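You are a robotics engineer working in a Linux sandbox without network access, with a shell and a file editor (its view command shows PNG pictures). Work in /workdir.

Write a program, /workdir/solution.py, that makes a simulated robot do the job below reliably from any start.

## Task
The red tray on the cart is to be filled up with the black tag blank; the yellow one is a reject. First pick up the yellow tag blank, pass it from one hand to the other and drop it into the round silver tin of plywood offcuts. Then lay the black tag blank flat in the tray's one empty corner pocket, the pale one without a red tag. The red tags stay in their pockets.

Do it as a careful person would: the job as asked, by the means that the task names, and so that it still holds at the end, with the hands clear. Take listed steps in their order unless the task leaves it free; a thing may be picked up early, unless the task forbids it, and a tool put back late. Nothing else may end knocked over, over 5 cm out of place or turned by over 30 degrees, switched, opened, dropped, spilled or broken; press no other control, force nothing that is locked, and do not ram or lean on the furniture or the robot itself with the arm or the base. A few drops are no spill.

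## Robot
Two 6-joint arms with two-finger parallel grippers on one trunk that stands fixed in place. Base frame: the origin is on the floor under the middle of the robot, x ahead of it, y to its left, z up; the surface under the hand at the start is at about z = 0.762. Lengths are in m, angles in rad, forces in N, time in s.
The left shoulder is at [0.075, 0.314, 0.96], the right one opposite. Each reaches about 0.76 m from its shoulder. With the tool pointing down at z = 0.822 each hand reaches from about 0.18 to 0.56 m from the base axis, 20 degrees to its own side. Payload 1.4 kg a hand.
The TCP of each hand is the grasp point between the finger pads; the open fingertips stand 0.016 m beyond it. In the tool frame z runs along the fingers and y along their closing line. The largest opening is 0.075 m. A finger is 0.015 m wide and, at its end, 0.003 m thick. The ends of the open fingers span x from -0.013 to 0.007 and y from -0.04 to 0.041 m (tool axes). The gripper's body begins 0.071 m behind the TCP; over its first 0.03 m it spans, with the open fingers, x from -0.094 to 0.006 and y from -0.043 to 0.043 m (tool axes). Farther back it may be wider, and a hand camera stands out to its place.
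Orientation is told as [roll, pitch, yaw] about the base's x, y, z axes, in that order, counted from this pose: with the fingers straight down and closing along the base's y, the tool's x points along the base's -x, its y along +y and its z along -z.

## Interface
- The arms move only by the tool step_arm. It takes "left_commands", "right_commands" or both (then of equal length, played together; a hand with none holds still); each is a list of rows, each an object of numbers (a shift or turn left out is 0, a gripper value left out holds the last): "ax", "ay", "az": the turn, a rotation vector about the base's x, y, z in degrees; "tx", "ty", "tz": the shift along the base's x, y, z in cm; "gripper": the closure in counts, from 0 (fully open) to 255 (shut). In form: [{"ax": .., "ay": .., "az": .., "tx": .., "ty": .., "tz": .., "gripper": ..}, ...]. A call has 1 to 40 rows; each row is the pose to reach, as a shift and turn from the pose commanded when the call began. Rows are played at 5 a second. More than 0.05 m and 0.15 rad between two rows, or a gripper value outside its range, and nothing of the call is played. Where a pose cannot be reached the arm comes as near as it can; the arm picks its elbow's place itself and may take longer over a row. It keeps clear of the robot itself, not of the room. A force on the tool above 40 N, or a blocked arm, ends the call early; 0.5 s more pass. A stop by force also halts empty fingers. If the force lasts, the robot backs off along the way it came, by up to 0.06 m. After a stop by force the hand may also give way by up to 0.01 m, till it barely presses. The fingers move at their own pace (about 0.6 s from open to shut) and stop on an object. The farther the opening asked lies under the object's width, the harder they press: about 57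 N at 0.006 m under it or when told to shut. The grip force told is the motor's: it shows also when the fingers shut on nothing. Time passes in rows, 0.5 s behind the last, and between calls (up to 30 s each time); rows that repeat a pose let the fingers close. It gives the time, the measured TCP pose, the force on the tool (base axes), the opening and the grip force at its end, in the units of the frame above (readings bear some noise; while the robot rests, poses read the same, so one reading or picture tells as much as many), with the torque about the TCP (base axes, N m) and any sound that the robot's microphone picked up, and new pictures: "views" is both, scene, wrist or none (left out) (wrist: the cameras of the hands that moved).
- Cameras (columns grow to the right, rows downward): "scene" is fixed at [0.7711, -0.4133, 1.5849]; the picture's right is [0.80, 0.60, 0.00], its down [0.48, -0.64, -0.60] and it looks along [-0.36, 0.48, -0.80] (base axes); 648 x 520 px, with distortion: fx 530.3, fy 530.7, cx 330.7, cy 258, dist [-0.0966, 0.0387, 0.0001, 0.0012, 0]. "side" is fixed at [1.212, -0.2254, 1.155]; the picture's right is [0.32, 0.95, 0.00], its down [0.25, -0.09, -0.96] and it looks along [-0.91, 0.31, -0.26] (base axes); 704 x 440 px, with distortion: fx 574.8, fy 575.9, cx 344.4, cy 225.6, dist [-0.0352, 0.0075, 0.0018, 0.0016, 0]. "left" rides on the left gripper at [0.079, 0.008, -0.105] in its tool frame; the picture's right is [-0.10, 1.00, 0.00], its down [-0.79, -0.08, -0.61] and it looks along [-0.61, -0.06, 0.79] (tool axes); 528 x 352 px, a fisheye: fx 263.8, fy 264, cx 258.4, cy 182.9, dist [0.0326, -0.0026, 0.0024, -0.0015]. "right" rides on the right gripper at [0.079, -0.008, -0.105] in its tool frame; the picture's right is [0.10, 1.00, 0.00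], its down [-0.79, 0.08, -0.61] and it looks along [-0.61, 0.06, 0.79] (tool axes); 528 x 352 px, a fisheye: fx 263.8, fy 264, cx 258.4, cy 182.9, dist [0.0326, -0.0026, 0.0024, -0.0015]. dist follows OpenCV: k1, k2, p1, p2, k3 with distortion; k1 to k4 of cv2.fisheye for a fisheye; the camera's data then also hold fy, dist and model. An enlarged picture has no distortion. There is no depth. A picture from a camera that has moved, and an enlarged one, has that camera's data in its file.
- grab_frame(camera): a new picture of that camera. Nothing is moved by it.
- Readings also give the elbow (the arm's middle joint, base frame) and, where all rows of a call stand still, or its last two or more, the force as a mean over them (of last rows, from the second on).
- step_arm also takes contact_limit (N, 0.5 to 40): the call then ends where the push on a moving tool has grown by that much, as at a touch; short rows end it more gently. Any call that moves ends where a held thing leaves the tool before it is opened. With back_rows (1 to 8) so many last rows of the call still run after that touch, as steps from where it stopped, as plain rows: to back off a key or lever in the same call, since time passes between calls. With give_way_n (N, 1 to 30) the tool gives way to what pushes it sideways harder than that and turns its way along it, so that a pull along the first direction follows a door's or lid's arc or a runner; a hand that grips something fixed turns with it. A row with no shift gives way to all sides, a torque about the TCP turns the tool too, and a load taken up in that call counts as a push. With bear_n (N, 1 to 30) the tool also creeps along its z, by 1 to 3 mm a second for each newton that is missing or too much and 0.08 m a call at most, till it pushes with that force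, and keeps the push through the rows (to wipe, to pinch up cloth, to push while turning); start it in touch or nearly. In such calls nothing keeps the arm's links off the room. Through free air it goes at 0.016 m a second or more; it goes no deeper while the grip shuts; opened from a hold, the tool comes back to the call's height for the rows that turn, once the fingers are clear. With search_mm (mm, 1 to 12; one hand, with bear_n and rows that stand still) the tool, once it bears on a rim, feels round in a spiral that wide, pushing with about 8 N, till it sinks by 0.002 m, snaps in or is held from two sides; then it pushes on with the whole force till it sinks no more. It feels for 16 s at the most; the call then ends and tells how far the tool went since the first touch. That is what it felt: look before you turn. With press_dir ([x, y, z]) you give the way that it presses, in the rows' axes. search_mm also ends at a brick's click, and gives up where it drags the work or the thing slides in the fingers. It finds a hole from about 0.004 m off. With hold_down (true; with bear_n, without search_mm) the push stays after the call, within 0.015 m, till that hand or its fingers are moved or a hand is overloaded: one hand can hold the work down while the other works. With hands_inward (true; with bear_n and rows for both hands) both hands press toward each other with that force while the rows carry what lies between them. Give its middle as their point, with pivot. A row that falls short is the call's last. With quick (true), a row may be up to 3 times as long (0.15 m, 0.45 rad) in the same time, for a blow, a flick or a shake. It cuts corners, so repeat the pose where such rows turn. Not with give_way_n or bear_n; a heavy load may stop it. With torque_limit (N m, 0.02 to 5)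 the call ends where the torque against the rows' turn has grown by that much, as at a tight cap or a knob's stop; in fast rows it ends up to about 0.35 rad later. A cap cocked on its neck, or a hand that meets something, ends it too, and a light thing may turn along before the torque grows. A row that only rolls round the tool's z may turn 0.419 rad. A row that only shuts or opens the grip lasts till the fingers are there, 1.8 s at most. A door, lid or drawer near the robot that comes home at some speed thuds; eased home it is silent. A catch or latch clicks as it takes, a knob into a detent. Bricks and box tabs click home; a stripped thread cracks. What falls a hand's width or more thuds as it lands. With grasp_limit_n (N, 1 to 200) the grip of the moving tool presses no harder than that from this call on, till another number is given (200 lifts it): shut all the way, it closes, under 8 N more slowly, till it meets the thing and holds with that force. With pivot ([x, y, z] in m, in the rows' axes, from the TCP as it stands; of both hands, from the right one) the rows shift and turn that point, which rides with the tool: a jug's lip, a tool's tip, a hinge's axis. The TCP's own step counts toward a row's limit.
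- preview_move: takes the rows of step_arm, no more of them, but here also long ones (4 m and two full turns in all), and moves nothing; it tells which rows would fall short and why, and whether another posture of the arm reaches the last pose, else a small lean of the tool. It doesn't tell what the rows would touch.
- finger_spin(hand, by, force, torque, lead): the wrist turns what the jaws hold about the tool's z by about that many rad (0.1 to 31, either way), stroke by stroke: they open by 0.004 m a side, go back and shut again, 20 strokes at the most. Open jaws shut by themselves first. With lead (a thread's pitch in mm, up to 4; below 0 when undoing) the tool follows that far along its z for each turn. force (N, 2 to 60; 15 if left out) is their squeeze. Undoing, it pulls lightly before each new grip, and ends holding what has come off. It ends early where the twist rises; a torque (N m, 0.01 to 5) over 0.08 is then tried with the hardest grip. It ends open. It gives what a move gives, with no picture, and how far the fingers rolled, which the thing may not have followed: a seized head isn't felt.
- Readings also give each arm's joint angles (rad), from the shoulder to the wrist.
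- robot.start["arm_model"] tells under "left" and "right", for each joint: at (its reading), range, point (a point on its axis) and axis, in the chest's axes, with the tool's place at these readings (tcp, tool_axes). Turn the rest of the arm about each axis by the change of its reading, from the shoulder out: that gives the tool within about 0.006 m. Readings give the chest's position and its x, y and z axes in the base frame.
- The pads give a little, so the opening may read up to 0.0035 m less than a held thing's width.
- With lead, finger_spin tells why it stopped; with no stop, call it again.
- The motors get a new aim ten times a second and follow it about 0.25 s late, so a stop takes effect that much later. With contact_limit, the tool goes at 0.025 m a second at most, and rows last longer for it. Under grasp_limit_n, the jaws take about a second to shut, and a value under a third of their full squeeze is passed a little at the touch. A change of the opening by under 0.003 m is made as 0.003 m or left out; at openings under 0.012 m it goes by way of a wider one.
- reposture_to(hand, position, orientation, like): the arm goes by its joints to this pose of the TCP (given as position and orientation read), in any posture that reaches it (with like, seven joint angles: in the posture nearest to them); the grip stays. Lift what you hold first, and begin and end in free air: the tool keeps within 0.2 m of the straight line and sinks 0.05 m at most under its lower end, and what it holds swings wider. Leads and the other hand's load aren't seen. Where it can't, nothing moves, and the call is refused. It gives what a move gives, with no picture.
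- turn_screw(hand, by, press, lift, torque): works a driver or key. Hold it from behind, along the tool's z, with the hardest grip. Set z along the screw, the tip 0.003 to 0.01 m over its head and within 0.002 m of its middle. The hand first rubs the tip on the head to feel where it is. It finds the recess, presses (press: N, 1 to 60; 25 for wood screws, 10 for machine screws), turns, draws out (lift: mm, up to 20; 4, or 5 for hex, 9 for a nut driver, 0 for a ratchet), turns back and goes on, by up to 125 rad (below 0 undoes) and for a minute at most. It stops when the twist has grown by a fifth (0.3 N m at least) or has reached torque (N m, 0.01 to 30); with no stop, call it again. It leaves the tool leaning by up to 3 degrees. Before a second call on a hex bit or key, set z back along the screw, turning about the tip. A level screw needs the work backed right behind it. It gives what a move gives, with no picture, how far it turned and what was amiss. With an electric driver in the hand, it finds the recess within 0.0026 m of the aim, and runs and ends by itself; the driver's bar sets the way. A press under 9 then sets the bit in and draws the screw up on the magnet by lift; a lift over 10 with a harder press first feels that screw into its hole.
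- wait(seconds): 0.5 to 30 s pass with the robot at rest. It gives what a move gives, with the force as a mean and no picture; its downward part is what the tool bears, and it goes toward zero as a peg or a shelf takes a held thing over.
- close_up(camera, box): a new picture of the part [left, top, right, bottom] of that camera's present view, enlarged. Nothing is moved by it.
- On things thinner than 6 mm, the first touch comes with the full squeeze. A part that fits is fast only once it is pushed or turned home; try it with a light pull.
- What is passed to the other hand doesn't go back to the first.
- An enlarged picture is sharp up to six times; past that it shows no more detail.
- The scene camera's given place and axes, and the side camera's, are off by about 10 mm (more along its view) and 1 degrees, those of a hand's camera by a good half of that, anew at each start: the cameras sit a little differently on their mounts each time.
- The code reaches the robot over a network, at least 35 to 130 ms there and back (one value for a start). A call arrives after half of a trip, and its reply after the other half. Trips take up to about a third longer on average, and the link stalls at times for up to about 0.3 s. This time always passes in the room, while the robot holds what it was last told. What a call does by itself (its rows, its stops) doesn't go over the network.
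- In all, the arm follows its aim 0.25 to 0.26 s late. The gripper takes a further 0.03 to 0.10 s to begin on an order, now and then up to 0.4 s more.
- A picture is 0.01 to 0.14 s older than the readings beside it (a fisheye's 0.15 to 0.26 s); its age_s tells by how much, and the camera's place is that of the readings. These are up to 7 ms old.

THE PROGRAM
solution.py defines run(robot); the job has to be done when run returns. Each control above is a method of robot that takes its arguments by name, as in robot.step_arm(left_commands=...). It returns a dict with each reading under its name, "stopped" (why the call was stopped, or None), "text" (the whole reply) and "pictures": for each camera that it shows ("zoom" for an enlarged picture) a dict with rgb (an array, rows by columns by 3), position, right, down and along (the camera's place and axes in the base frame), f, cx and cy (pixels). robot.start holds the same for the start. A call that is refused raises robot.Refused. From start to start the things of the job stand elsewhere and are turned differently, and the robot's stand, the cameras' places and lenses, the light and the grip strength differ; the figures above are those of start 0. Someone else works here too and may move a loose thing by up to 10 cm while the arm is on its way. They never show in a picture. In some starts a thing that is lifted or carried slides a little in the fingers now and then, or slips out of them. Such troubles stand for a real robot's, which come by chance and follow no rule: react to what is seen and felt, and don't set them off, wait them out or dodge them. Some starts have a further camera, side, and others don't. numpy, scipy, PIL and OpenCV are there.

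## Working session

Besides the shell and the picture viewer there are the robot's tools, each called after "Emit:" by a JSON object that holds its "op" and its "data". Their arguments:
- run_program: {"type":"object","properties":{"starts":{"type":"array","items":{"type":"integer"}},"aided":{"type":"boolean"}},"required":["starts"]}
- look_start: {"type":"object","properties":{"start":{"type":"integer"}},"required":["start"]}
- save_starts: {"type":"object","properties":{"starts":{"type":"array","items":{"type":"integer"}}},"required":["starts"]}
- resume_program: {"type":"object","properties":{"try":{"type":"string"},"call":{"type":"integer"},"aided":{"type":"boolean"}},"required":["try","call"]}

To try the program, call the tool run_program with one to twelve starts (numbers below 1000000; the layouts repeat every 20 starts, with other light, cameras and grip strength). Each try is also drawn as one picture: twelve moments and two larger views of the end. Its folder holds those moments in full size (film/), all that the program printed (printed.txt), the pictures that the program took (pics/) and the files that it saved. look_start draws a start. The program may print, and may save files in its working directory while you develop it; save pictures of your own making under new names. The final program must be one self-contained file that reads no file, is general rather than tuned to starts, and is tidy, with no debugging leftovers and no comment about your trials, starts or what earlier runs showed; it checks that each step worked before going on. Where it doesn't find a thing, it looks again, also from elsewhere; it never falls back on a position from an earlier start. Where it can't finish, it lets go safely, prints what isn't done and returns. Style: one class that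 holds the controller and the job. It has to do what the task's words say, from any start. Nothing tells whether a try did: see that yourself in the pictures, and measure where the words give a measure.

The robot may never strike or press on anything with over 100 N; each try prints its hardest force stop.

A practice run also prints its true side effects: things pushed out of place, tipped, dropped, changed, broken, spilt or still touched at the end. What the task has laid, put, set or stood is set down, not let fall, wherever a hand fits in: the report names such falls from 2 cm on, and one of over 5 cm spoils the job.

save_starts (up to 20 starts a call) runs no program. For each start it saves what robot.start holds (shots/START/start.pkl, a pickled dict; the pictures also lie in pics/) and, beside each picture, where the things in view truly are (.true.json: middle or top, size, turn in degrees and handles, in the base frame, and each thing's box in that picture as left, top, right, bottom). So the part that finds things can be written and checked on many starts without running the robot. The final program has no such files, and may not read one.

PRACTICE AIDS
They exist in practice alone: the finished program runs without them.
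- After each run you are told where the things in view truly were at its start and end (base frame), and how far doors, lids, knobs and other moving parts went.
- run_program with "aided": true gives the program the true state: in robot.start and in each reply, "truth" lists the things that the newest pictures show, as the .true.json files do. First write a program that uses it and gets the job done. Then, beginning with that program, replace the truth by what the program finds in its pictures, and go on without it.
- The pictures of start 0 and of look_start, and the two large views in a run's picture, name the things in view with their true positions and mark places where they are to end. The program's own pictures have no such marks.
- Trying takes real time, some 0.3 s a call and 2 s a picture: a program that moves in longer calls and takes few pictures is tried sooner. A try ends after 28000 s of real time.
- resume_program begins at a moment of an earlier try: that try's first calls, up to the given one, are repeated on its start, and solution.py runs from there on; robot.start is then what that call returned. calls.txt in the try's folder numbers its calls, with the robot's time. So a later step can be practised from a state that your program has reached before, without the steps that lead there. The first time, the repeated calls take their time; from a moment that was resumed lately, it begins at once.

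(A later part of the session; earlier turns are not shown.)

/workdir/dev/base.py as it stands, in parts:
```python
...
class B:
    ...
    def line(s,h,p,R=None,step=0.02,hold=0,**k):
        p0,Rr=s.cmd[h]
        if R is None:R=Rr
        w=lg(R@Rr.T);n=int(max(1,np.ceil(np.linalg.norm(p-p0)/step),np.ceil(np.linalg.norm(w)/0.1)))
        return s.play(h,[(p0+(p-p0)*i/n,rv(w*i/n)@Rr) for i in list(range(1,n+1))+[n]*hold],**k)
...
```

Emit:
{"op": "run_program", "data": {"starts": [650,651,652,653,654,655,656,657,658,659]}}

```text
start 650: the program ran to its end; ended at 176 s after 155 calls; force stops 0; side effects: none; picture: runs/032_start650/film.png
truly, at the start (base frame, m): yellow tag blank middle [0.416, 0.2, 0.764], turned 104.0 degrees; offcut tin middle [0.475, -0.454, 0.797], turned 12.0 degrees; black tag blank middle [0.45, -0.112, 0.771], turned -90.0 degrees; red tray corner pocket top [0.426, -0.236, 0.766], turned -90.0 degrees; red tag blank middle [0.481, -0.236, 0.768], turned -90.0 degrees; red tag blank middle [0.426, -0.153, 0.768], turned -90.0 degrees; plywood offcut middle [0.444, -0.44, 0.769], turned -114.0 degrees; red tag blank middle [0.481, -0.153, 0.768], turned -90.0 degrees; plywood offcut middle [0.479, -0.42, 0.769], turned 174.0 degrees; red tag blank middle [0.426, -0.071, 0.768], turned -90.0 degrees; plywood offcut middle [0.452, -0.479, 0.769], turned -42.0 degrees; red tag blank middle [0.558, -0.236, 0.768], turned -90.0 degrees; plywood offcut middle [0.508, -0.447, 0.769], turned 102.0 degrees; red tray middle [0.52, -0.112, 0.765], turned -90.0 degrees; red tag blank middle [0.481, -0.071, 0.768], turned -90.0 degrees; plywood offcut middle [0.492, -0.484, 0.769], turned 30.0 degrees
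truly, at the end (base frame, m): yellow tag blank middle [0.488, -0.454, 0.774], turned 163.0 degrees; offcut tin middle [0.475, -0.454, 0.797], turned 12.0 degrees; black tag blank middle [0.426, -0.236, 0.768], turned -90.0 degrees; red tray corner pocket top [0.426, -0.236, 0.766], turned -90.0 degrees; plywood offcut middle [0.444, -0.44, 0.769], turned -114.0 degrees; plywood offcut middle [0.452, -0.479, 0.769], turned -42.0 degrees; plywood offcut middle [0.479, -0.42, 0.769], turned 174.0 degrees; plywood offcut middle [0.492, -0.484, 0.769], turned 30.0 degrees
Done: the yellow tag blank is in the tin, and the black one lies in the tray's corner pocket.

start 651: the program ran to its end; ended at 200 s after 159 calls; force stops 0; side effects: none; picture: runs/032_start651/film.png
truly, at the start (base frame, m): yellow tag blank middle [0.343, 0.222, 0.764], turned -17.0 degrees; offcut tin middle [0.429, -0.378, 0.797], turned 149.0 degrees; black tag blank middle [0.45, -0.06, 0.771], turned -90.0 degrees; red tray corner pocket top [0.426, -0.184, 0.766], turned -90.0 degrees; plywood offcut middle [0.4, -0.361, 0.769], turned -121.0 degrees; plywood offcut middle [0.436, -0.345, 0.769], turned 168.0 degrees; red tag blank middle [0.481, -0.184, 0.768], turned -90.0 degrees; plywood offcut middle [0.403, -0.401, 0.769], turned -48.0 degrees; red tag blank middle [0.426, -0.101, 0.768], turned -90.0 degrees; plywood offcut middle [0.463, -0.375, 0.769], turned 96.0 degrees; plywood offcut middle [0.442, -0.409, 0.769], turned 24.0 degrees; red tag blank middle [0.481, -0.101, 0.768], turned -90.0 degrees; red tag blank middle [0.426, -0.019, 0.768], turned -90.0 degrees; red tag blank middle [0.558, -0.184, 0.768], turned -90.0 degrees; red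 tag blank middle [0.427, 0.064, 0.768], turned -90.0 degrees; red tray middle [0.52, -0.06, 0.765], turned -90.0 degrees
truly, at the end (base frame, m): yellow tag blank middle [0.44, -0.376, 0.774], turned -15.0 degrees; offcut tin middle [0.429, -0.378, 0.797], turned 149.0 degrees; black tag blank middle [0.427, -0.184, 0.768], turned -90.0 degrees; red tray corner pocket top [0.427, -0.184, 0.766], turned -90.0 degrees; plywood offcut middle [0.403, -0.401, 0.769], turned -48.0 degrees; plywood offcut middle [0.4, -0.361, 0.769], turned -121.0 degrees; plywood offcut middle [0.443, -0.41, 0.769], turned 22.0 degrees
Done: the yellow tag blank is in the tin, and the black one lies in the tray's corner pocket.

start 652: the program ran to its end; ended at 194 s after 182 calls; force stops 0; side effects: none; picture: runs/032_start652/film.png
truly, at the start (base frame, m): yellow tag blank middle [0.459, 0.36, 0.764], turned 27.0 degrees; offcut tin middle [0.396, -0.435, 0.797], turned 19.0 degrees; black tag blank middle [0.45, -0.029, 0.771], turned -90.0 degrees; red tray corner pocket top [0.426, -0.153, 0.766], turned -90.0 degrees; red tag blank middle [0.426, -0.07, 0.768], turned -90.0 degrees; red tag blank middle [0.481, -0.153, 0.768], turned -90.0 degrees; red tag blank middle [0.481, -0.07, 0.768], turned -90.0 degrees; red tag blank middle [0.427, 0.012, 0.768], turned -90.0 degrees; red tag blank middle [0.482, 0.012, 0.768], turned -90.0 degrees; plywood offcut middle [0.395, -0.401, 0.769], turned -179.0 degrees; red tag blank middle [0.558, -0.153, 0.768], turned -90.0 degrees; red tray middle [0.52, -0.029, 0.765], turned -90.0 degrees; plywood offcut middle [0.363, -0.425, 0.769], turned -107.0 degrees; red tag blank middle [0.558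, -0.07, 0.768], turned -90.0 degrees; red tag blank middle [0.427, 0.095, 0.768], turned -90.0 degrees; plywood offcut middle [0.428, -0.424, 0.769], turned 109.0 degrees
truly, at the end (base frame, m): yellow tag blank middle [0.403, -0.435, 0.774], turned -17.0 degrees; offcut tin middle [0.396, -0.435, 0.797], turned 19.0 degrees; black tag blank middle [0.426, -0.153, 0.768], turned -90.0 degrees; red tray corner pocket top [0.426, -0.153, 0.766], turned -90.0 degrees; plywood offcut middle [0.363, -0.425, 0.769], turned -107.0 degrees; plywood offcut middle [0.394, -0.401, 0.769], turned -179.0 degrees; plywood offcut middle [0.417, -0.462, 0.769], turned 37.0 degrees; plywood offcut middle [0.429, -0.424, 0.769], turned 109.0 degrees
Done: the yellow tag blank is in the tin, and the black one lies in the tray's corner pocket.

start 653: the program ran to its end; ended at 192 s after 169 calls; force stops 0; side effects: none; picture: runs/032_start653/film.png
truly, at the start (base frame, m): yellow tag blank middle [0.502, 0.6, 0.764], turned 15.0 degrees; offcut tin middle [0.404, -0.079, 0.797], turned -2.0 degrees; black tag blank middle [0.45, 0.249, 0.771], turned -90.0 degrees; red tray corner pocket top [0.426, 0.125, 0.766], turned -90.0 degrees; plywood offcut middle [0.376, -0.098, 0.769], turned -56.0 degrees; plywood offcut middle [0.416, -0.047, 0.769], turned 160.0 degrees; red tag blank middle [0.427, 0.373, 0.768], turned -90.0 degrees; stop box plug middle [0.284, -0.035, 0.592], turned -90.0 degrees; red tag blank middle [0.481, 0.373, 0.768], turned -90.0 degrees
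truly, at the end (base frame, m): yellow tag blank middle [0.41, -0.069, 0.774], turned 32.0 degrees; offcut tin middle [0.404, -0.079, 0.797], turned -2.0 degrees; black tag blank middle [0.427, 0.124, 0.768], turned -90.0 degrees; red tray corner pocket top [0.426, 0.125, 0.766], turned -90.0 degrees; red tag blank middle [0.427, 0.373, 0.768], turned -90.0 degrees; red tag blank middle [0.482, 0.373, 0.768], turned -90.0 degrees; red tag blank middle [0.427, 0.29, 0.768], turned -90.0 degrees; red tag blank middle [0.482, 0.29, 0.768], turned -90.0 degrees
Done: the yellow tag blank is in the tin, and the black one lies in the tray's corner pocket.

start 654: the program ran to its end; ended at 172 s after 140 calls; force stops 0; side effects: none; picture: runs/032_start654/film.png
truly, at the start (base frame, m): yellow tag blank middle [0.333, 0.329, 0.764], turned -70.0 degrees; offcut tin middle [0.494, -0.133, 0.797], turned -157.0 degrees; black tag blank middle [0.45, 0.168, 0.771], turned -90.0 degrees; red tray corner pocket top [0.426, 0.044, 0.766], turned -90.0 degrees; plywood offcut middle [0.497, -0.167, 0.769], turned 5.0 degrees; plywood offcut middle [0.463, -0.146, 0.769], turned -67.0 degrees; plywood offcut middle [0.472, -0.107, 0.769], turned -139.0 degrees; plywood offcut middle [0.512, -0.104, 0.769], turned 149.0 degrees; red tag blank middle [0.427, 0.292, 0.768], turned -90.0 degrees; red tag blank middle [0.426, 0.209, 0.768], turned -90.0 degrees; red tag blank middle [0.481, 0.292, 0.768], turned -90.0 degrees; red tag blank middle [0.482, 0.209, 0.768], turned -90.0 degrees; red tag blank middle [0.427, 0.127, 0.768], turned -90.0 degrees; red tag blank middle [0.481, 0.127, 0.768], turned -90.0 degrees; red tray middle [0.52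, 0.168, 0.765], turned -90.0 degrees; red tag blank middle [0.558, 0.292, 0.768], turned -90.0 degrees
truly, at the end (base frame, m): yellow tag blank middle [0.504, -0.125, 0.774], turned 26.0 degrees; offcut tin middle [0.494, -0.133, 0.797], turned -157.0 degrees; black tag blank middle [0.427, 0.045, 0.768], turned -90.0 degrees; red tray corner pocket top [0.427, 0.044, 0.766], turned -90.0 degrees; red tag blank middle [0.427, 0.292, 0.768], turned -90.0 degrees; red tag blank middle [0.482, 0.292, 0.768], turned -90.0 degrees
Done: the yellow tag blank is in the tin, and the black one lies in the tray's corner pocket.

start 655: the program ran to its end; ended at 162 s after 139 calls; force stops 0; side effects: none; picture: runs/032_start655/film.png
truly, at the start (base frame, m): yellow tag blank middle [0.461, 0.387, 0.764], turned -118.0 degrees; offcut tin middle [0.481, -0.221, 0.797], turned -148.0 degrees; black tag blank middle [0.409, 0.1, 0.771], turned -90.0 degrees; red tray corner pocket top [0.385, -0.024, 0.766], turned -90.0 degrees; red tag blank middle [0.386, 0.141, 0.768], turned -90.0 degrees; red tag blank middle [0.386, 0.224, 0.768], turned -90.0 degrees; red tag blank middle [0.386, 0.059, 0.768], turned -90.0 degrees; red tag blank middle [0.441, 0.141, 0.768], turned -90.0 degrees; red tag blank middle [0.441, 0.224, 0.768], turned -90.0 degrees; red tag blank middle [0.441, 0.059, 0.768], turned -90.0 degrees; red tag blank middle [0.44, -0.024, 0.768], turned -90.0 degrees; red tray middle [0.479, 0.1, 0.765], turned -90.0 degrees; red tag blank middle [0.518, 0.141, 0.768], turned -90.0 degrees; red tag blank middle [0.518, 0.224, 0.768], turned -90.0 degrees; plywood offcut middle [0.455, -0.199, 0.769], turned -130.0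 degrees; red tag blank middle [0.518, 0.059, 0.768], turned -90.0 degrees
truly, at the end (base frame, m): yellow tag blank middle [0.493, -0.217, 0.774], turned -167.0 degrees; offcut tin middle [0.481, -0.221, 0.797], turned -148.0 degrees; black tag blank middle [0.386, -0.024, 0.768], turned -90.0 degrees; red tray corner pocket top [0.386, -0.024, 0.766], turned -90.0 degrees; red tag blank middle [0.386, 0.224, 0.768], turned -90.0 degrees
Done: the yellow tag blank is in the tin, and the black one lies in the tray's corner pocket.

start 656: the program ran to its end; ended at 198 s after 154 calls; force stops 0; side effects: none; picture: runs/032_start656/film.png
truly, at the start (base frame, m): yellow tag blank middle [0.478, 0.25, 0.764], turned 47.0 degrees; offcut tin middle [0.561, -0.309, 0.797], turned 155.0 degrees; black tag blank middle [0.45, -0.045, 0.771], turned -90.0 degrees; red tray corner pocket top [0.426, -0.169, 0.766], turned -90.0 degrees; red tag blank middle [0.481, -0.169, 0.768], turned -90.0 degrees; red tag blank middle [0.426, -0.086, 0.768], turned -90.0 degrees; red tag blank middle [0.481, -0.086, 0.768], turned -90.0 degrees; plywood offcut middle [0.53, -0.295, 0.769], turned -115.0 degrees; plywood offcut middle [0.538, -0.334, 0.769], turned -43.0 degrees; red tag blank middle [0.558, -0.169, 0.768], turned -90.0 degrees; red tag blank middle [0.426, -0.004, 0.768], turned -90.0 degrees; red tray middle [0.52, -0.045, 0.765], turned -90.0 degrees; red tag blank middle [0.481, -0.004, 0.768], turned -90.0 degrees; red tag blank middle [0.558, -0.086, 0.768], turned -90.0 degrees; plywood offcut middle [0.594, -0.303, 0.769], turned 101.0 degrees; red tag blank middle [0.613, -0.169, 0.768], turned -90.0 degrees
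truly, at the end (base frame, m): yellow tag blank middle [0.572, -0.307, 0.774], turned 2.0 degrees; offcut tin middle [0.561, -0.309, 0.797], turned 155.0 degrees; black tag blank middle [0.427, -0.169, 0.768], turned -90.0 degrees; red tray corner pocket top [0.426, -0.169, 0.766], turned -90.0 degrees
Done: the yellow tag blank is in the tin, and the black one lies in the tray's corner pocket.

start 657: the program ran to its end; ended at 205 s after 184 calls; force stops 0; side effects: none; picture: runs/032_start657/film.png
truly, at the start (base frame, m): yellow tag blank middle [0.528, 0.517, 0.764], turned -115.0 degrees; offcut tin middle [0.427, -0.136, 0.797], turned 159.0 degrees; black tag blank middle [0.5, 0.284, 0.771], turned -90.0 degrees; red tray corner pocket top [0.476, 0.16, 0.766], turned -90.0 degrees; plywood offcut middle [0.406, -0.163, 0.769], turned -39.0 degrees; plywood offcut middle [0.395, -0.124, 0.769], turned -111.0 degrees; plywood offcut middle [0.46, -0.127, 0.769], turned 105.0 degrees; plywood offcut middle [0.429, -0.102, 0.769], turned 177.0 degrees; stop box plug middle [0.334, -0.035, 0.592], turned -90.0 degrees; red tag blank middle [0.477, 0.408, 0.768], turned -90.0 degrees; red tag blank middle [0.476, 0.325, 0.768], turned -90.0 degrees; red tag blank middle [0.531, 0.408, 0.768], turned -90.0 degrees
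truly, at the end (base frame, m): yellow tag blank middle [0.436, -0.126, 0.774], turned -153.0 degrees; offcut tin middle [0.427, -0.136, 0.797], turned 159.0 degrees; black tag blank middle [0.476, 0.159, 0.768], turned -90.0 degrees; red tray corner pocket top [0.476, 0.161, 0.766], turned -90.0 degrees; red tag blank middle [0.477, 0.408, 0.768], turned -90.0 degrees; red tag blank middle [0.476, 0.326, 0.768], turned -90.0 degrees; red tag blank middle [0.532, 0.408, 0.768], turned -90.0 degrees
Done: the yellow tag blank is in the tin, and the black one lies in the tray's corner pocket.

start 658: the program ran to its end; ended at 180 s after 150 calls; force stops 0; side effects: none; picture: runs/032_start658/film.png
truly, at the start (base frame, m): yellow tag blank middle [0.363, 0.437, 0.764], turned 176.0 degrees; offcut tin middle [0.459, -0.121, 0.797], turned 20.0 degrees; black tag blank middle [0.4, 0.215, 0.771], turned -90.0 degrees; red tray corner pocket top [0.376, 0.091, 0.766], turned -90.0 degrees; plywood offcut middle [0.44, -0.149, 0.769], turned -34.0 degrees; plywood offcut middle [0.48, -0.148, 0.769], turned 38.0 degrees; plywood offcut middle [0.426, -0.112, 0.769], turned -106.0 degrees; plywood offcut middle [0.491, -0.109, 0.769], turned 110.0 degrees; plywood offcut middle [0.458, -0.087, 0.769], turned -178.0 degrees; red tag blank middle [0.376, 0.256, 0.768], turned -90.0 degrees; red tag blank middle [0.377, 0.339, 0.768], turned -90.0 degrees; red tag blank middle [0.377, 0.174, 0.768], turned -90.0 degrees; red tag blank middle [0.432, 0.256, 0.768], turned -90.0 degrees; red tag blank middle [0.431, 0.339, 0.768], turned -90.0 degrees; red tag blank middle [0.431, 0.174, 0.768], turned -90.0 degrees; red tray middle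 [0.47, 0.215, 0.765], turned -90.0 degrees
truly, at the end (base frame, m): yellow tag blank middle [0.465, -0.111, 0.774], turned -156.0 degrees; offcut tin middle [0.459, -0.121, 0.797], turned 20.0 degrees; black tag blank middle [0.376, 0.091, 0.768], turned -90.0 degrees; red tray corner pocket top [0.377, 0.091, 0.766], turned -90.0 degrees; red tag blank middle [0.377, 0.339, 0.768], turned -90.0 degrees; red tag blank middle [0.432, 0.339, 0.768], turned -90.0 degrees; red tag blank middle [0.378, 0.257, 0.768], turned -90.0 degrees; red tag blank middle [0.43, 0.257, 0.768], turned -90.0 degrees; red tag blank middle [0.509, 0.339, 0.768], turned -90.0 degrees
Done: the yellow tag blank is in the tin, and the black one lies in the tray's corner pocket.

start 659: the program ran to its end; ended at 244 s after 190 calls; force stops 0; side effects: none; picture: runs/032_start659/film.png
truly, at the start (base frame, m): yellow tag blank middle [0.55, 0.246, 0.764], turned 139.0 degrees; offcut tin middle [0.484, -0.294, 0.797], turned 86.0 degrees; black tag blank middle [0.55, -0.015, 0.771], turned -90.0 degrees; red tray corner pocket top [0.526, -0.139, 0.766], turned -90.0 degrees; plywood offcut middle [0.462, -0.32, 0.769], turned -40.0 degrees; red tag blank middle [0.526, -0.056, 0.768], turned -90.0 degrees; plywood offcut middle [0.502, -0.323, 0.769], turned 32.0 degrees; red tag blank middle [0.581, -0.139, 0.768], turned -90.0 degrees; red tag blank middle [0.527, 0.026, 0.768], turned -90.0 degrees; red tag blank middle [0.581, -0.056, 0.768], turned -90.0 degrees; red tag blank middle [0.582, 0.026, 0.768], turned -90.0 degrees; red tag blank middle [0.527, 0.109, 0.768], turned -90.0 degrees; red tray middle [0.62, -0.015, 0.765], turned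 -90.0 degrees; red tag blank middle [0.658, -0.139, 0.768], turned -90.0 degrees
truly, at the end (base frame, m): yellow tag blank middle [0.496, -0.29, 0.774], turned -179.0 degrees; offcut tin middle [0.484, -0.294, 0.797], turned 86.0 degrees; black tag blank middle [0.527, -0.139, 0.768], turned -90.0 degrees; red tray corner pocket top [0.527, -0.138, 0.766], turned -90.0 degrees; plywood offcut middle [0.462, -0.32, 0.769], turned -40.0 degrees
Done: the yellow tag blank is in the tin, and the black one lies in the tray's corner pocket.
```

View /workdir/runs/032_start659/film.png

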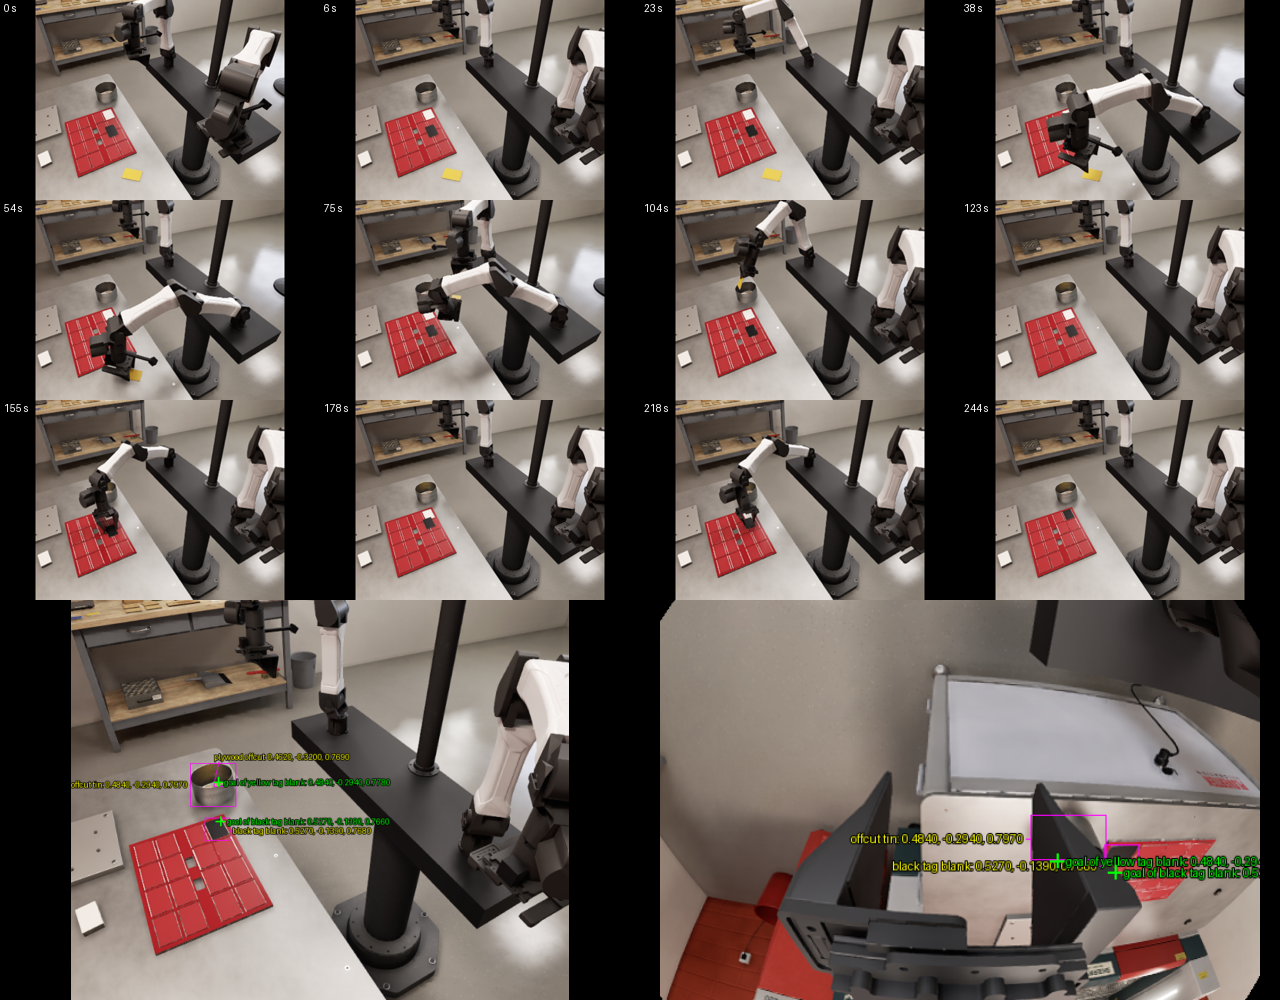

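Emit:
{"op": "run_program", "data": {"starts": [660,667,673,677,679,680,693,697,699,719,739,759]}}

```text
start 660: the program ran to its end; ended at 202 s after 173 calls; force stops 0; side effects: none; picture: runs/033_start660/film.png
truly, at the start (base frame, m): yellow tag blank middle [0.538, 0.376, 0.764], turned 152.0 degrees; offcut tin middle [0.573, -0.13, 0.797], turned -122.0 degrees; black tag blank middle [0.45, 0.14, 0.771], turned -90.0 degrees; red tray corner pocket top [0.426, 0.016, 0.766], turned -90.0 degrees; plywood offcut middle [0.555, -0.159, 0.769], turned -32.0 degrees; plywood offcut middle [0.595, -0.156, 0.769], turned 40.0 degrees; red tag blank middle [0.482, 0.016, 0.768], turned -90.0 degrees; stop box plug middle [0.284, -0.135, 0.592], turned -90.0 degrees; red tag blank middle [0.559, 0.016, 0.768], turned -90.0 degrees; red tag blank middle [0.427, 0.264, 0.768], turned -90.0 degrees; red tag blank middle [0.613, 0.016, 0.768], turned -90.0 degrees; white plastic block middle [0.76, -0.145, 0.769], turned -82.0 degrees; red tag blank middle [0.427, 0.099, 0.768], turned -90.0 degrees; red tag blank middle [0.481, 0.099, 0.768], turned -90.0 degrees; red tag blank middle [0.481, 0.264, 0.768], turned -90.0 degrees; red tag blank middle [0.558, 0.099, 0.768], turned -90.0 degrees
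truly, at the end (base frame, m): yellow tag blank middle [0.584, -0.126, 0.774], turned -158.0 degrees; offcut tin middle [0.573, -0.13, 0.797], turned -122.0 degrees; black tag blank middle [0.426, 0.016, 0.768], turned -90.0 degrees; red tray corner pocket top [0.427, 0.016, 0.766], turned -90.0 degrees; red tag blank middle [0.427, 0.264, 0.768], turned -90.0 degrees; red tag blank middle [0.482, 0.264, 0.768], turned -90.0 degrees
Done: the yellow tag blank is in the tin, and the black one lies in the tray's corner pocket.

start 667: the program ran to its end; ended at 172 s after 140 calls; force stops 0; side effects: none; picture: runs/033_start667/film.png
truly, at the start (base frame, m): yellow tag blank middle [0.485, 0.493, 0.764], turned 158.0 degrees; offcut tin middle [0.466, -0.268, 0.797], turned -6.0 degrees; black tag blank middle [0.45, 0.139, 0.771], turned -90.0 degrees; red tray corner pocket top [0.426, 0.015, 0.766], turned -90.0 degrees; plywood offcut middle [0.437, -0.285, 0.769], turned -60.0 degrees; plywood offcut middle [0.441, -0.245, 0.769], turned -132.0 degrees; plywood offcut middle [0.473, -0.301, 0.769], turned 12.0 degrees; plywood offcut middle [0.48, -0.237, 0.769], turned 156.0 degrees; plywood offcut middle [0.5, -0.271, 0.769], turned 84.0 degrees; red tag blank middle [0.482, 0.015, 0.768], turned -90.0 degrees; red tag blank middle [0.559, 0.015, 0.768], turned -90.0 degrees; stop box plug middle [0.284, -0.085, 0.592], turned -90.0 degrees; red tag blank middle [0.427, 0.263, 0.768], turned -90.0 degrees; red tag blank middle [0.613, 0.015, 0.768], turned -90.0 degrees; red tag blank middle [0.427, 0.098, 0.768], turned -90.0 degrees; red tag blank middle [0.481, 0.098, 0.768], turned -90.0 degrees
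truly, at the end (base frame, m): yellow tag blank middle [0.476, -0.264, 0.774], turned -174.0 degrees; offcut tin middle [0.466, -0.268, 0.797], turned -6.0 degrees; black tag blank middle [0.427, 0.016, 0.768], turned -90.0 degrees; red tray corner pocket top [0.427, 0.015, 0.766], turned -90.0 degrees; red tag blank middle [0.427, 0.263, 0.768], turned -90.0 degrees; plywood offcut middle [0.437, -0.285, 0.769], turned -60.0 degrees; plywood offcut middle [0.473, -0.301, 0.769], turned 12.0 degrees; red tag blank middle [0.482, 0.263, 0.768], turned -90.0 degrees; plywood offcut middle [0.441, -0.245, 0.769], turned -132.0 degrees
Done: the yellow tag blank is in the tin, and the black one lies in the tray's corner pocket.

start 673: the program ran to its end; ended at 173 s after 163 calls; force stops 0; side effects: none; picture: runs/033_start673/film.png
truly, at the start (base frame, m): yellow tag blank middle [0.502, 0.6, 0.764], turned 15.0 degrees; offcut tin middle [0.404, -0.079, 0.797], turned -2.0 degrees; black tag blank middle [0.45, 0.249, 0.771], turned -90.0 degrees; red tray corner pocket top [0.426, 0.125, 0.766], turned -90.0 degrees; plywood offcut middle [0.438, -0.08, 0.769], turned 88.0 degrees; plywood offcut middle [0.377, -0.058, 0.769], turned -128.0 degrees; plywood offcut middle [0.416, -0.047, 0.769], turned 160.0 degrees; red tag blank middle [0.427, 0.373, 0.768], turned -90.0 degrees; stop box plug middle [0.284, -0.035, 0.592], turned -90.0 degrees; red tag blank middle [0.481, 0.373, 0.768], turned -90.0 degrees; red tag blank middle [0.426, 0.29, 0.768], turned -90.0 degrees
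truly, at the end (base frame, m): yellow tag blank middle [0.408, -0.071, 0.774], turned 34.0 degrees; offcut tin middle [0.404, -0.079, 0.797], turned -2.0 degrees; black tag blank middle [0.426, 0.126, 0.768], turned -90.0 degrees; red tray corner pocket top [0.427, 0.125, 0.766], turned -90.0 degrees; red tag blank middle [0.427, 0.373, 0.768], turned -90.0 degrees; red tag blank middle [0.482, 0.373, 0.768], turned -90.0 degrees; red tag blank middle [0.427, 0.29, 0.768], turned -90.0 degrees; red tag blank middle [0.482, 0.29, 0.768], turned -90.0 degrees
Done: the yellow tag blank is in the tin, and the black one lies in the tray's corner pocket.

start 677: the program ran to its end; ended at 240 s after 220 calls; force stops 0; side effects: none; picture: runs/033_start677/film.png
truly, at the start (base frame, m): yellow tag blank middle [0.528, 0.517, 0.764], turned -115.0 degrees; offcut tin middle [0.427, -0.136, 0.797], turned 159.0 degrees; black tag blank middle [0.5, 0.284, 0.771], turned -90.0 degrees; red tray corner pocket top [0.476, 0.16, 0.766], turned -90.0 degrees; plywood offcut middle [0.406, -0.163, 0.769], turned -39.0 degrees; plywood offcut middle [0.395, -0.124, 0.769], turned -111.0 degrees; plywood offcut middle [0.46, -0.127, 0.769], turned 105.0 degrees; plywood offcut middle [0.429, -0.102, 0.769], turned 177.0 degrees; red tag blank middle [0.477, 0.408, 0.768], turned -90.0 degrees; stop box plug middle [0.334, -0.035, 0.592], turned -90.0 degrees; red tag blank middle [0.476, 0.325, 0.768], turned -90.0 degrees; red tag blank middle [0.531, 0.408, 0.768], turned -90.0 degrees
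truly, at the end (base frame, m): yellow tag blank middle [0.431, -0.126, 0.774], turned -153.0 degrees; offcut tin middle [0.427, -0.136, 0.797], turned 159.0 degrees; black tag blank middle [0.476, 0.16, 0.768], turned -90.0 degrees; red tray corner pocket top [0.476, 0.16, 0.766], turned -90.0 degrees; red tag blank middle [0.476, 0.408, 0.768], turned -90.0 degrees; red tag blank middle [0.476, 0.325, 0.768], turned -90.0 degrees; red tag blank middle [0.531, 0.408, 0.768], turned -90.0 degrees
Done: the yellow tag blank is in the tin, and the black one lies in the tray's corner pocket.

start 679: the program ran to its end; ended at 196 s after 168 calls; force stops 0; side effects: none; picture: runs/033_start679/film.png
truly, at the start (base frame, m): yellow tag blank middle [0.55, 0.246, 0.764], turned 139.0 degrees; offcut tin middle [0.484, -0.294, 0.797], turned 86.0 degrees; black tag blank middle [0.55, -0.015, 0.771], turned -90.0 degrees; red tray corner pocket top [0.526, -0.139, 0.766], turned -90.0 degrees; plywood offcut middle [0.452, -0.281, 0.769], turned -112.0 degrees; plywood offcut middle [0.462, -0.32, 0.769], turned -40.0 degrees; red tag blank middle [0.526, -0.056, 0.768], turned -90.0 degrees; red tag blank middle [0.581, -0.139, 0.768], turned -90.0 degrees; red tag blank middle [0.527, 0.026, 0.768], turned -90.0 degrees; red tag blank middle [0.581, -0.056, 0.768], turned -90.0 degrees; red tag blank middle [0.582, 0.026, 0.768], turned -90.0 degrees; red tag blank middle [0.527, 0.109, 0.768], turned -90.0 degrees; red tray middle [0.62, -0.015, 0.765], turned -90.0 degrees; red tag blank middle [0.658, -0.139, 0.768], turned -90.0 degrees
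truly, at the end (base frame, m): yellow tag blank middle [0.492, -0.298, 0.774], turned -178.0 degrees; offcut tin middle [0.483, -0.306, 0.797], turned 86.0 degrees; black tag blank middle [0.527, -0.14, 0.768], turned -90.0 degrees; red tray corner pocket top [0.527, -0.139, 0.766], turned -90.0 degrees; plywood offcut middle [0.461, -0.331, 0.769], turned -40.0 degrees; plywood offcut middle [0.451, -0.292, 0.769], turned -112.0 degrees
Done: the yellow tag blank is in the tin, and the black one lies in the tray's corner pocket.

start 680: the program ran to its end; ended at 198 s after 155 calls; force stops 0; side effects: none; picture: runs/033_start680/film.png
truly, at the start (base frame, m): yellow tag blank middle [0.538, 0.376, 0.764], turned 152.0 degrees; offcut tin middle [0.573, -0.13, 0.797], turned -122.0 degrees; black tag blank middle [0.45, 0.14, 0.771], turned -90.0 degrees; red tray corner pocket top [0.427, 0.016, 0.766], turned -90.0 degrees; red tag blank middle [0.427, 0.099, 0.768], turned -90.0 degrees; red tag blank middle [0.482, 0.016, 0.768], turned -90.0 degrees; red tag blank middle [0.482, 0.099, 0.768], turned -90.0 degrees; plywood offcut middle [0.54, -0.122, 0.769], turned -104.0 degrees; red tag blank middle [0.427, 0.181, 0.768], turned -90.0 degrees; red tag blank middle [0.427, 0.264, 0.768], turned -90.0 degrees; red tag blank middle [0.559, 0.016, 0.768], turned -90.0 degrees; plywood offcut middle [0.555, -0.159, 0.769], turned -32.0 degrees; plywood offcut middle [0.571, -0.096, 0.769], turned -176.0 degrees; red tag blank middle [0.482, 0.181, 0.768], turned -90.0 degrees; red tray middle [0.52, 0.14, 0.765], turned -90.0 degrees; red tag blank middle [0.559, 0.099, 0.768], turned -90.0 degrees
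truly, at the end (base frame, m): yellow tag blank middle [0.582, -0.123, 0.774], turned -158.0 degrees; offcut tin middle [0.573, -0.13, 0.797], turned -122.0 degrees; black tag blank middle [0.426, 0.016, 0.768], turned -89.0 degrees; red tray corner pocket top [0.427, 0.016, 0.766], turned -90.0 degrees; red tag blank middle [0.427, 0.264, 0.768], turned -90.0 degrees; red tag blank middle [0.482, 0.264, 0.768], turned -90.0 degrees
Done: the yellow tag blank is in the tin, and the black one lies in the tray's corner pocket.

start 693: the program ran to its end; ended at 184 s after 173 calls; force stops 0; side effects: none; picture: runs/033_start693/film.png
truly, at the start (base frame, m): yellow tag blank middle [0.502, 0.6, 0.764], turned 15.0 degrees; offcut tin middle [0.404, -0.079, 0.797], turned -2.0 degrees; black tag blank middle [0.45, 0.249, 0.771], turned -90.0 degrees; red tray corner pocket top [0.426, 0.125, 0.766], turned -90.0 degrees; plywood offcut middle [0.376, -0.098, 0.769], turned -56.0 degrees; plywood offcut middle [0.438, -0.08, 0.769], turned 88.0 degrees; plywood offcut middle [0.377, -0.058, 0.769], turned -128.0 degrees; plywood offcut middle [0.416, -0.047, 0.769], turned 160.0 degrees; red tag blank middle [0.427, 0.373, 0.768], turned -90.0 degrees; stop box plug middle [0.284, -0.035, 0.592], turned -90.0 degrees; red tag blank middle [0.481, 0.373, 0.768], turned -90.0 degrees; red tag blank middle [0.426, 0.29, 0.768], turned -90.0 degrees; red tag blank middle [0.482, 0.125, 0.768], turned -90.0 degrees
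truly, at the end (base frame, m): yellow tag blank middle [0.412, -0.071, 0.774], turned 31.0 degrees; offcut tin middle [0.404, -0.079, 0.797], turned -2.0 degrees; black tag blank middle [0.426, 0.125, 0.768], turned -90.0 degrees; red tray corner pocket top [0.427, 0.125, 0.766], turned -90.0 degrees; red tag blank middle [0.427, 0.373, 0.768], turned -90.0 degrees; red tag blank middle [0.482, 0.373, 0.768], turned -90.0 degrees; red tag blank middle [0.427, 0.29, 0.768], turned -90.0 degrees; red tag blank middle [0.481, 0.291, 0.768], turned -90.0 degrees
Done: the yellow tag blank is in the tin, and the black one lies in the tray's corner pocket.

start 697: the program ran to its end; ended at 262 s after 240 calls; force stops 0; side effects: none; picture: runs/033_start697/film.png
truly, at the start (base frame, m): yellow tag blank middle [0.528, 0.517, 0.764], turned -115.0 degrees; offcut tin middle [0.427, -0.136, 0.797], turned 159.0 degrees; black tag blank middle [0.5, 0.284, 0.771], turned -90.0 degrees; red tray corner pocket top [0.476, 0.16, 0.766], turned -90.0 degrees; plywood offcut middle [0.406, -0.163, 0.769], turned -39.0 degrees; plywood offcut middle [0.395, -0.124, 0.769], turned -111.0 degrees; plywood offcut middle [0.46, -0.127, 0.769], turned 105.0 degrees; plywood offcut middle [0.429, -0.102, 0.769], turned 177.0 degrees; red tag blank middle [0.477, 0.408, 0.768], turned -90.0 degrees; stop box plug middle [0.334, -0.035, 0.592], turned -90.0 degrees; red tag blank middle [0.476, 0.325, 0.768], turned -90.0 degrees; red tag blank middle [0.531, 0.408, 0.768], turned -90.0 degrees
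truly, at the end (base frame, m): yellow tag blank middle [0.437, -0.128, 0.774], turned -153.0 degrees; offcut tin middle [0.427, -0.136, 0.797], turned 159.0 degrees; black tag blank middle [0.476, 0.16, 0.768], turned -90.0 degrees; red tray corner pocket top [0.476, 0.16, 0.766], turned -90.0 degrees; red tag blank middle [0.477, 0.408, 0.768], turned -90.0 degrees; red tag blank middle [0.476, 0.325, 0.768], turned -90.0 degrees; red tag blank middle [0.532, 0.408, 0.768], turned -90.0 degrees; red tag blank middle [0.53, 0.325, 0.768], turned -90.0 degrees
Done: the yellow tag blank is in the tin, and the black one lies in the tray's corner pocket.

start 699: the program ran to its end; ended at 254 s after 198 calls; force stops 0; side effects: none; picture: runs/033_start699/film.png
truly, at the start (base frame, m): yellow tag blank middle [0.55, 0.246, 0.764], turned 139.0 degrees; offcut tin middle [0.484, -0.294, 0.797], turned 86.0 degrees; black tag blank middle [0.55, -0.015, 0.771], turned -90.0 degrees; red tray corner pocket top [0.526, -0.139, 0.766], turned -90.0 degrees; plywood offcut middle [0.452, -0.281, 0.769], turned -112.0 degrees; plywood offcut middle [0.486, -0.26, 0.769], turned 176.0 degrees; plywood offcut middle [0.462, -0.32, 0.769], turned -40.0 degrees; plywood offcut middle [0.502, -0.323, 0.769], turned 32.0 degrees; red tag blank middle [0.526, -0.056, 0.768], turned -90.0 degrees; red tag blank middle [0.581, -0.139, 0.768], turned -90.0 degrees; red tag blank middle [0.527, 0.026, 0.768], turned -90.0 degrees; red tag blank middle [0.581, -0.056, 0.768], turned -90.0 degrees; red tag blank middle [0.582, 0.026, 0.768], turned -90.0 degrees
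truly, at the end (base frame, m): yellow tag blank middle [0.49, -0.29, 0.774], turned -175.0 degrees; offcut tin middle [0.484, -0.294, 0.797], turned 86.0 degrees; black tag blank middle [0.526, -0.14, 0.768], turned -90.0 degrees; red tray corner pocket top [0.526, -0.139, 0.766], turned -90.0 degrees; plywood offcut middle [0.462, -0.32, 0.769], turned -40.0 degrees; plywood offcut middle [0.453, -0.281, 0.769], turned -112.0 degrees
Done: the yellow tag blank is in the tin, and the black one lies in the tray's corner pocket.

start 719: the program ran to its end; ended at 233 s after 205 calls; force stops 0; side effects: none; picture: runs/033_start719/film.png
truly, at the start (base frame, m): yellow tag blank middle [0.55, 0.246, 0.764], turned 139.0 degrees; offcut tin middle [0.484, -0.294, 0.797], turned 86.0 degrees; black tag blank middle [0.55, -0.015, 0.771], turned -90.0 degrees; red tray corner pocket top [0.526, -0.139, 0.766], turned -90.0 degrees; red tag blank middle [0.526, -0.056, 0.768], turned -90.0 degrees; plywood offcut middle [0.462, -0.32, 0.769], turned -40.0 degrees; red tag blank middle [0.527, 0.026, 0.768], turned -90.0 degrees; plywood offcut middle [0.502, -0.323, 0.769], turned 32.0 degrees; red tag blank middle [0.581, -0.139, 0.768], turned -90.0 degrees; red tag blank middle [0.581, -0.056, 0.768], turned -90.0 degrees; red tag blank middle [0.527, 0.109, 0.768], turned -90.0 degrees; red tag blank middle [0.582, 0.026, 0.768], turned -90.0 degrees
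truly, at the end (base frame, m): yellow tag blank middle [0.491, -0.29, 0.774], turned -177.0 degrees; offcut tin middle [0.484, -0.294, 0.797], turned 86.0 degrees; black tag blank middle [0.527, -0.139, 0.768], turned -90.0 degrees; red tray corner pocket top [0.527, -0.139, 0.766], turned -90.0 degrees; plywood offcut middle [0.46, -0.321, 0.769], turned -40.0 degrees
Done: the yellow tag blank is in the tin, and the black one lies in the tray's corner pocket.

start 739: the program ran to its end; ended at 302 s after 236 calls; force stops 0; side effects: none; picture: runs/033_start739/film.png
truly, at the start (base frame, m): yellow tag blank middle [0.55, 0.246, 0.764], turned 139.0 degrees; offcut tin middle [0.484, -0.294, 0.797], turned 86.0 degrees; black tag blank middle [0.55, -0.015, 0.771], turned -90.0 degrees; red tray corner pocket top [0.526, -0.139, 0.766], turned -90.0 degrees; plywood offcut middle [0.462, -0.32, 0.769], turned -40.0 degrees; plywood offcut middle [0.517, -0.286, 0.769], turned 104.0 degrees; plywood offcut middle [0.502, -0.323, 0.769], turned 32.0 degrees; red tag blank middle [0.526, -0.056, 0.768], turned -90.0 degrees; red tag blank middle [0.581, -0.139, 0.768], turned -90.0 degrees; red tag blank middle [0.527, 0.026, 0.768], turned -90.0 degrees; red tag blank middle [0.581, -0.056, 0.768], turned -90.0 degrees; red tag blank middle [0.582, 0.026, 0.768], turned -90.0 degrees
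truly, at the end (base frame, m): yellow tag blank middle [0.493, -0.291, 0.774], turned -180.0 degrees; offcut tin middle [0.484, -0.294, 0.797], turned 86.0 degrees; black tag blank middle [0.528, -0.14, 0.768], turned -90.0 degrees; red tray corner pocket top [0.527, -0.139, 0.766], turned -90.0 degrees; plywood offcut middle [0.462, -0.32, 0.769], turned -40.0 degrees; plywood offcut middle [0.502, -0.323, 0.769], turned 32.0 degrees
Done: the yellow tag blank is in the tin, and the black one lies in the tray's corner pocket.

start 759: the program ran to its end; ended at 244 s after 199 calls; force stops 0; side effects: none; picture: runs/033_start759/film.png
truly, at the start (base frame, m): yellow tag blank middle [0.55, 0.246, 0.764], turned 139.0 degrees; offcut tin middle [0.484, -0.294, 0.797], turned 86.0 degrees; black tag blank middle [0.55, -0.015, 0.771], turned -90.0 degrees; red tray corner pocket top [0.526, -0.139, 0.766], turned -90.0 degrees; plywood offcut middle [0.452, -0.281, 0.769], turned -112.0 degrees; plywood offcut middle [0.462, -0.32, 0.769], turned -40.0 degrees; plywood offcut middle [0.517, -0.286, 0.769], turned 104.0 degrees; red tag blank middle [0.526, -0.056, 0.768], turned -90.0 degrees; red tag blank middle [0.581, -0.139, 0.768], turned -90.0 degrees; red tag blank middle [0.527, 0.026, 0.768], turned -90.0 degrees; red tag blank middle [0.581, -0.056, 0.768], turned -90.0 degrees; red tag blank middle [0.582, 0.026, 0.768], turned -90.0 degrees; red tag blank middle [0.527, 0.109, 0.768], turned -90.0 degrees; red tray middle [0.62, -0.015, 0.765], turned -90.0 degrees
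truly, at the end (base frame, m): yellow tag blank middle [0.493, -0.291, 0.774], turned -177.0 degrees; offcut tin middle [0.484, -0.294, 0.797], turned 86.0 degrees; black tag blank middle [0.528, -0.139, 0.768], turned -90.0 degrees; red tray corner pocket top [0.527, -0.138, 0.766], turned -90.0 degrees; plywood offcut middle [0.462, -0.32, 0.769], turned -40.0 degrees; plywood offcut middle [0.452, -0.281, 0.769], turned -112.0 degrees
Done: the yellow tag blank is in the tin, and the black one lies in the tray's corner pocket.
```

```bash
cd /workdir; ls runs/033_start679 runs/033_start679/film; ls runs/033_start679/pics | tr '\n' ' ' | cut -c1-1500
```

```text
runs/033_start679:
calls.txt
film
film.png
pics
printed.txt
solution.py

runs/033_start679/film:
00_0s.png
01_6s.png
02_22s.png
03_32s.png
04_51s.png
05_69s.png
06_88s.png
07_114s.png
08_132s.png
09_149s.png
10_176s.png
11_196s.png
000_left.json 000_left.png 000_right.json 000_right.png 000_scene.json 000_scene.png 000_side.json 000_side.png 002_scene.json 002_scene.png 003_scene.json 003_scene.png 004_scene.json 004_scene.png 008_zoom.json 008_zoom.png 010_zoom.json 010_zoom.png 016_zoom.json 016_zoom.png 018_zoom.json 018_zoom.png 021_scene.json 021_scene.png 024_zoom.json 024_zoom.png 026_zoom.json 026_zoom.png 032_zoom.json 032_zoom.png 039_zoom.json 039_zoom.png 041_zoom.json 041_zoom.png 043_zoom.json 043_zoom.png 045_zoom.json 045_zoom.png 047_zoom.json 047_zoom.png 049_zoom.json 049_zoom.png 052_zoom.json 052_zoom.png 054_zoom.json 054_zoom.png 056_zoom.json 056_zoom.png 058_zoom.json 058_zoom.png 062_zoom.json 062_zoom.png 067_zoom.json 067_zoom.png 072_zoom.json 072_zoom.png 078_zoom.json 078_zoom.png 081_zoom.json 081_zoom.png 085_zoom.json 085_zoom.png 098_zoom.json 098_zoom.png 102_zoom.json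 102_zoom.png 104_zoom.json 104_zoom.png 106_zoom.json 106_zoom.png 112_zoom.json 112_zoom.png 115_scene.json 115_scene.png 118_zoom.json 118_zoom.png 123_zoom.json 123_zoom.png 127_zoom.json 127_zoom.png 133_zoom.json 133_zoom.png 135_zoom.json 135_zoom.png 137_zoom.json 137_zoom.png 140_zoom.json 140_zoom.png 142_zoom.json 142_zoom.png 144_zoom.json 144_zoom.png 146_zoom.json 146_zoom.png 149_zoom.json 149_zoom.png 155_zoom.json 155_zoom.png 156_zoom.json 156_zoom.png 157_zoom.json 157_zoom.png 162_zoom.json 162_zoom.png 163_zoom.json 163_zoom.png 169_zoom.json 169_zoom.png 170_zoom.json 170_zoom.png 1
```

View /workdir/runs/033_start679/film.png

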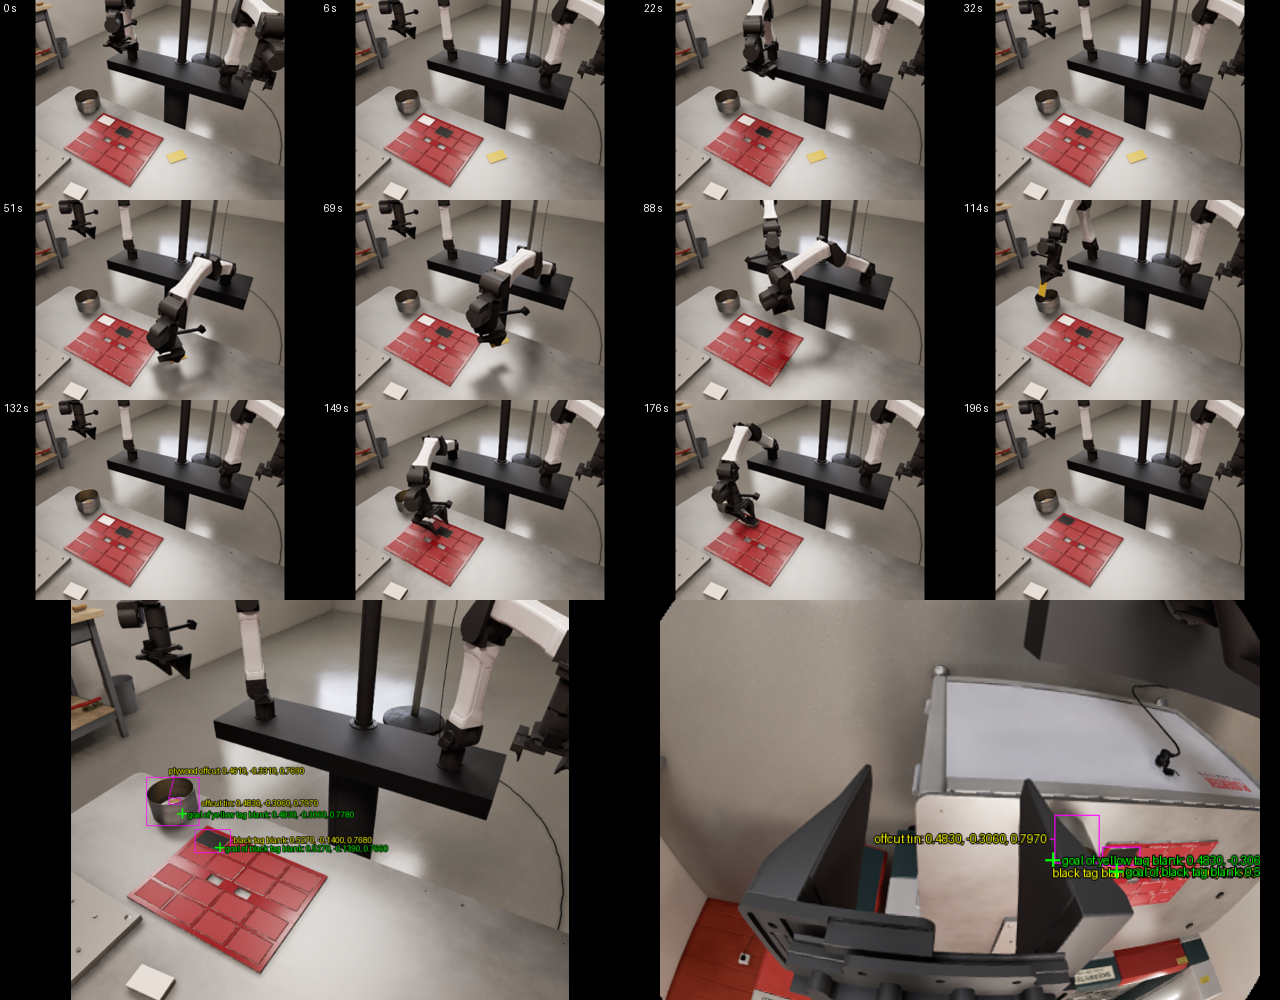

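```bash
cd /workdir/runs/033_start679/film && python3 - <<'E'
import cv2,numpy as np
ims=[cv2.imread(f) for f in ('03_32s.png','08_132s.png','10_176s.png','11_196s.png')]
print(ims[0].shape)
h,w=ims[0].shape[:2]
out=[]
for im in ims:
    c=im[int(h*.33):int(h*.68),int(w*.08):int(w*.38)]
    c=cv2.resize(c,None,fx=2.4,fy=2.4,interpolation=cv2.INTER_CUBIC)
    for x in range(0,c.shape[1],40): cv2.line(c,(x,0),(x,c.shape[0]),(0,255,255),1)
    out.append(c)
cv2.imwrite('/workdir/dev/tin679.png',np.hstack(out))
E
```

```text
(400, 640, 3)
```

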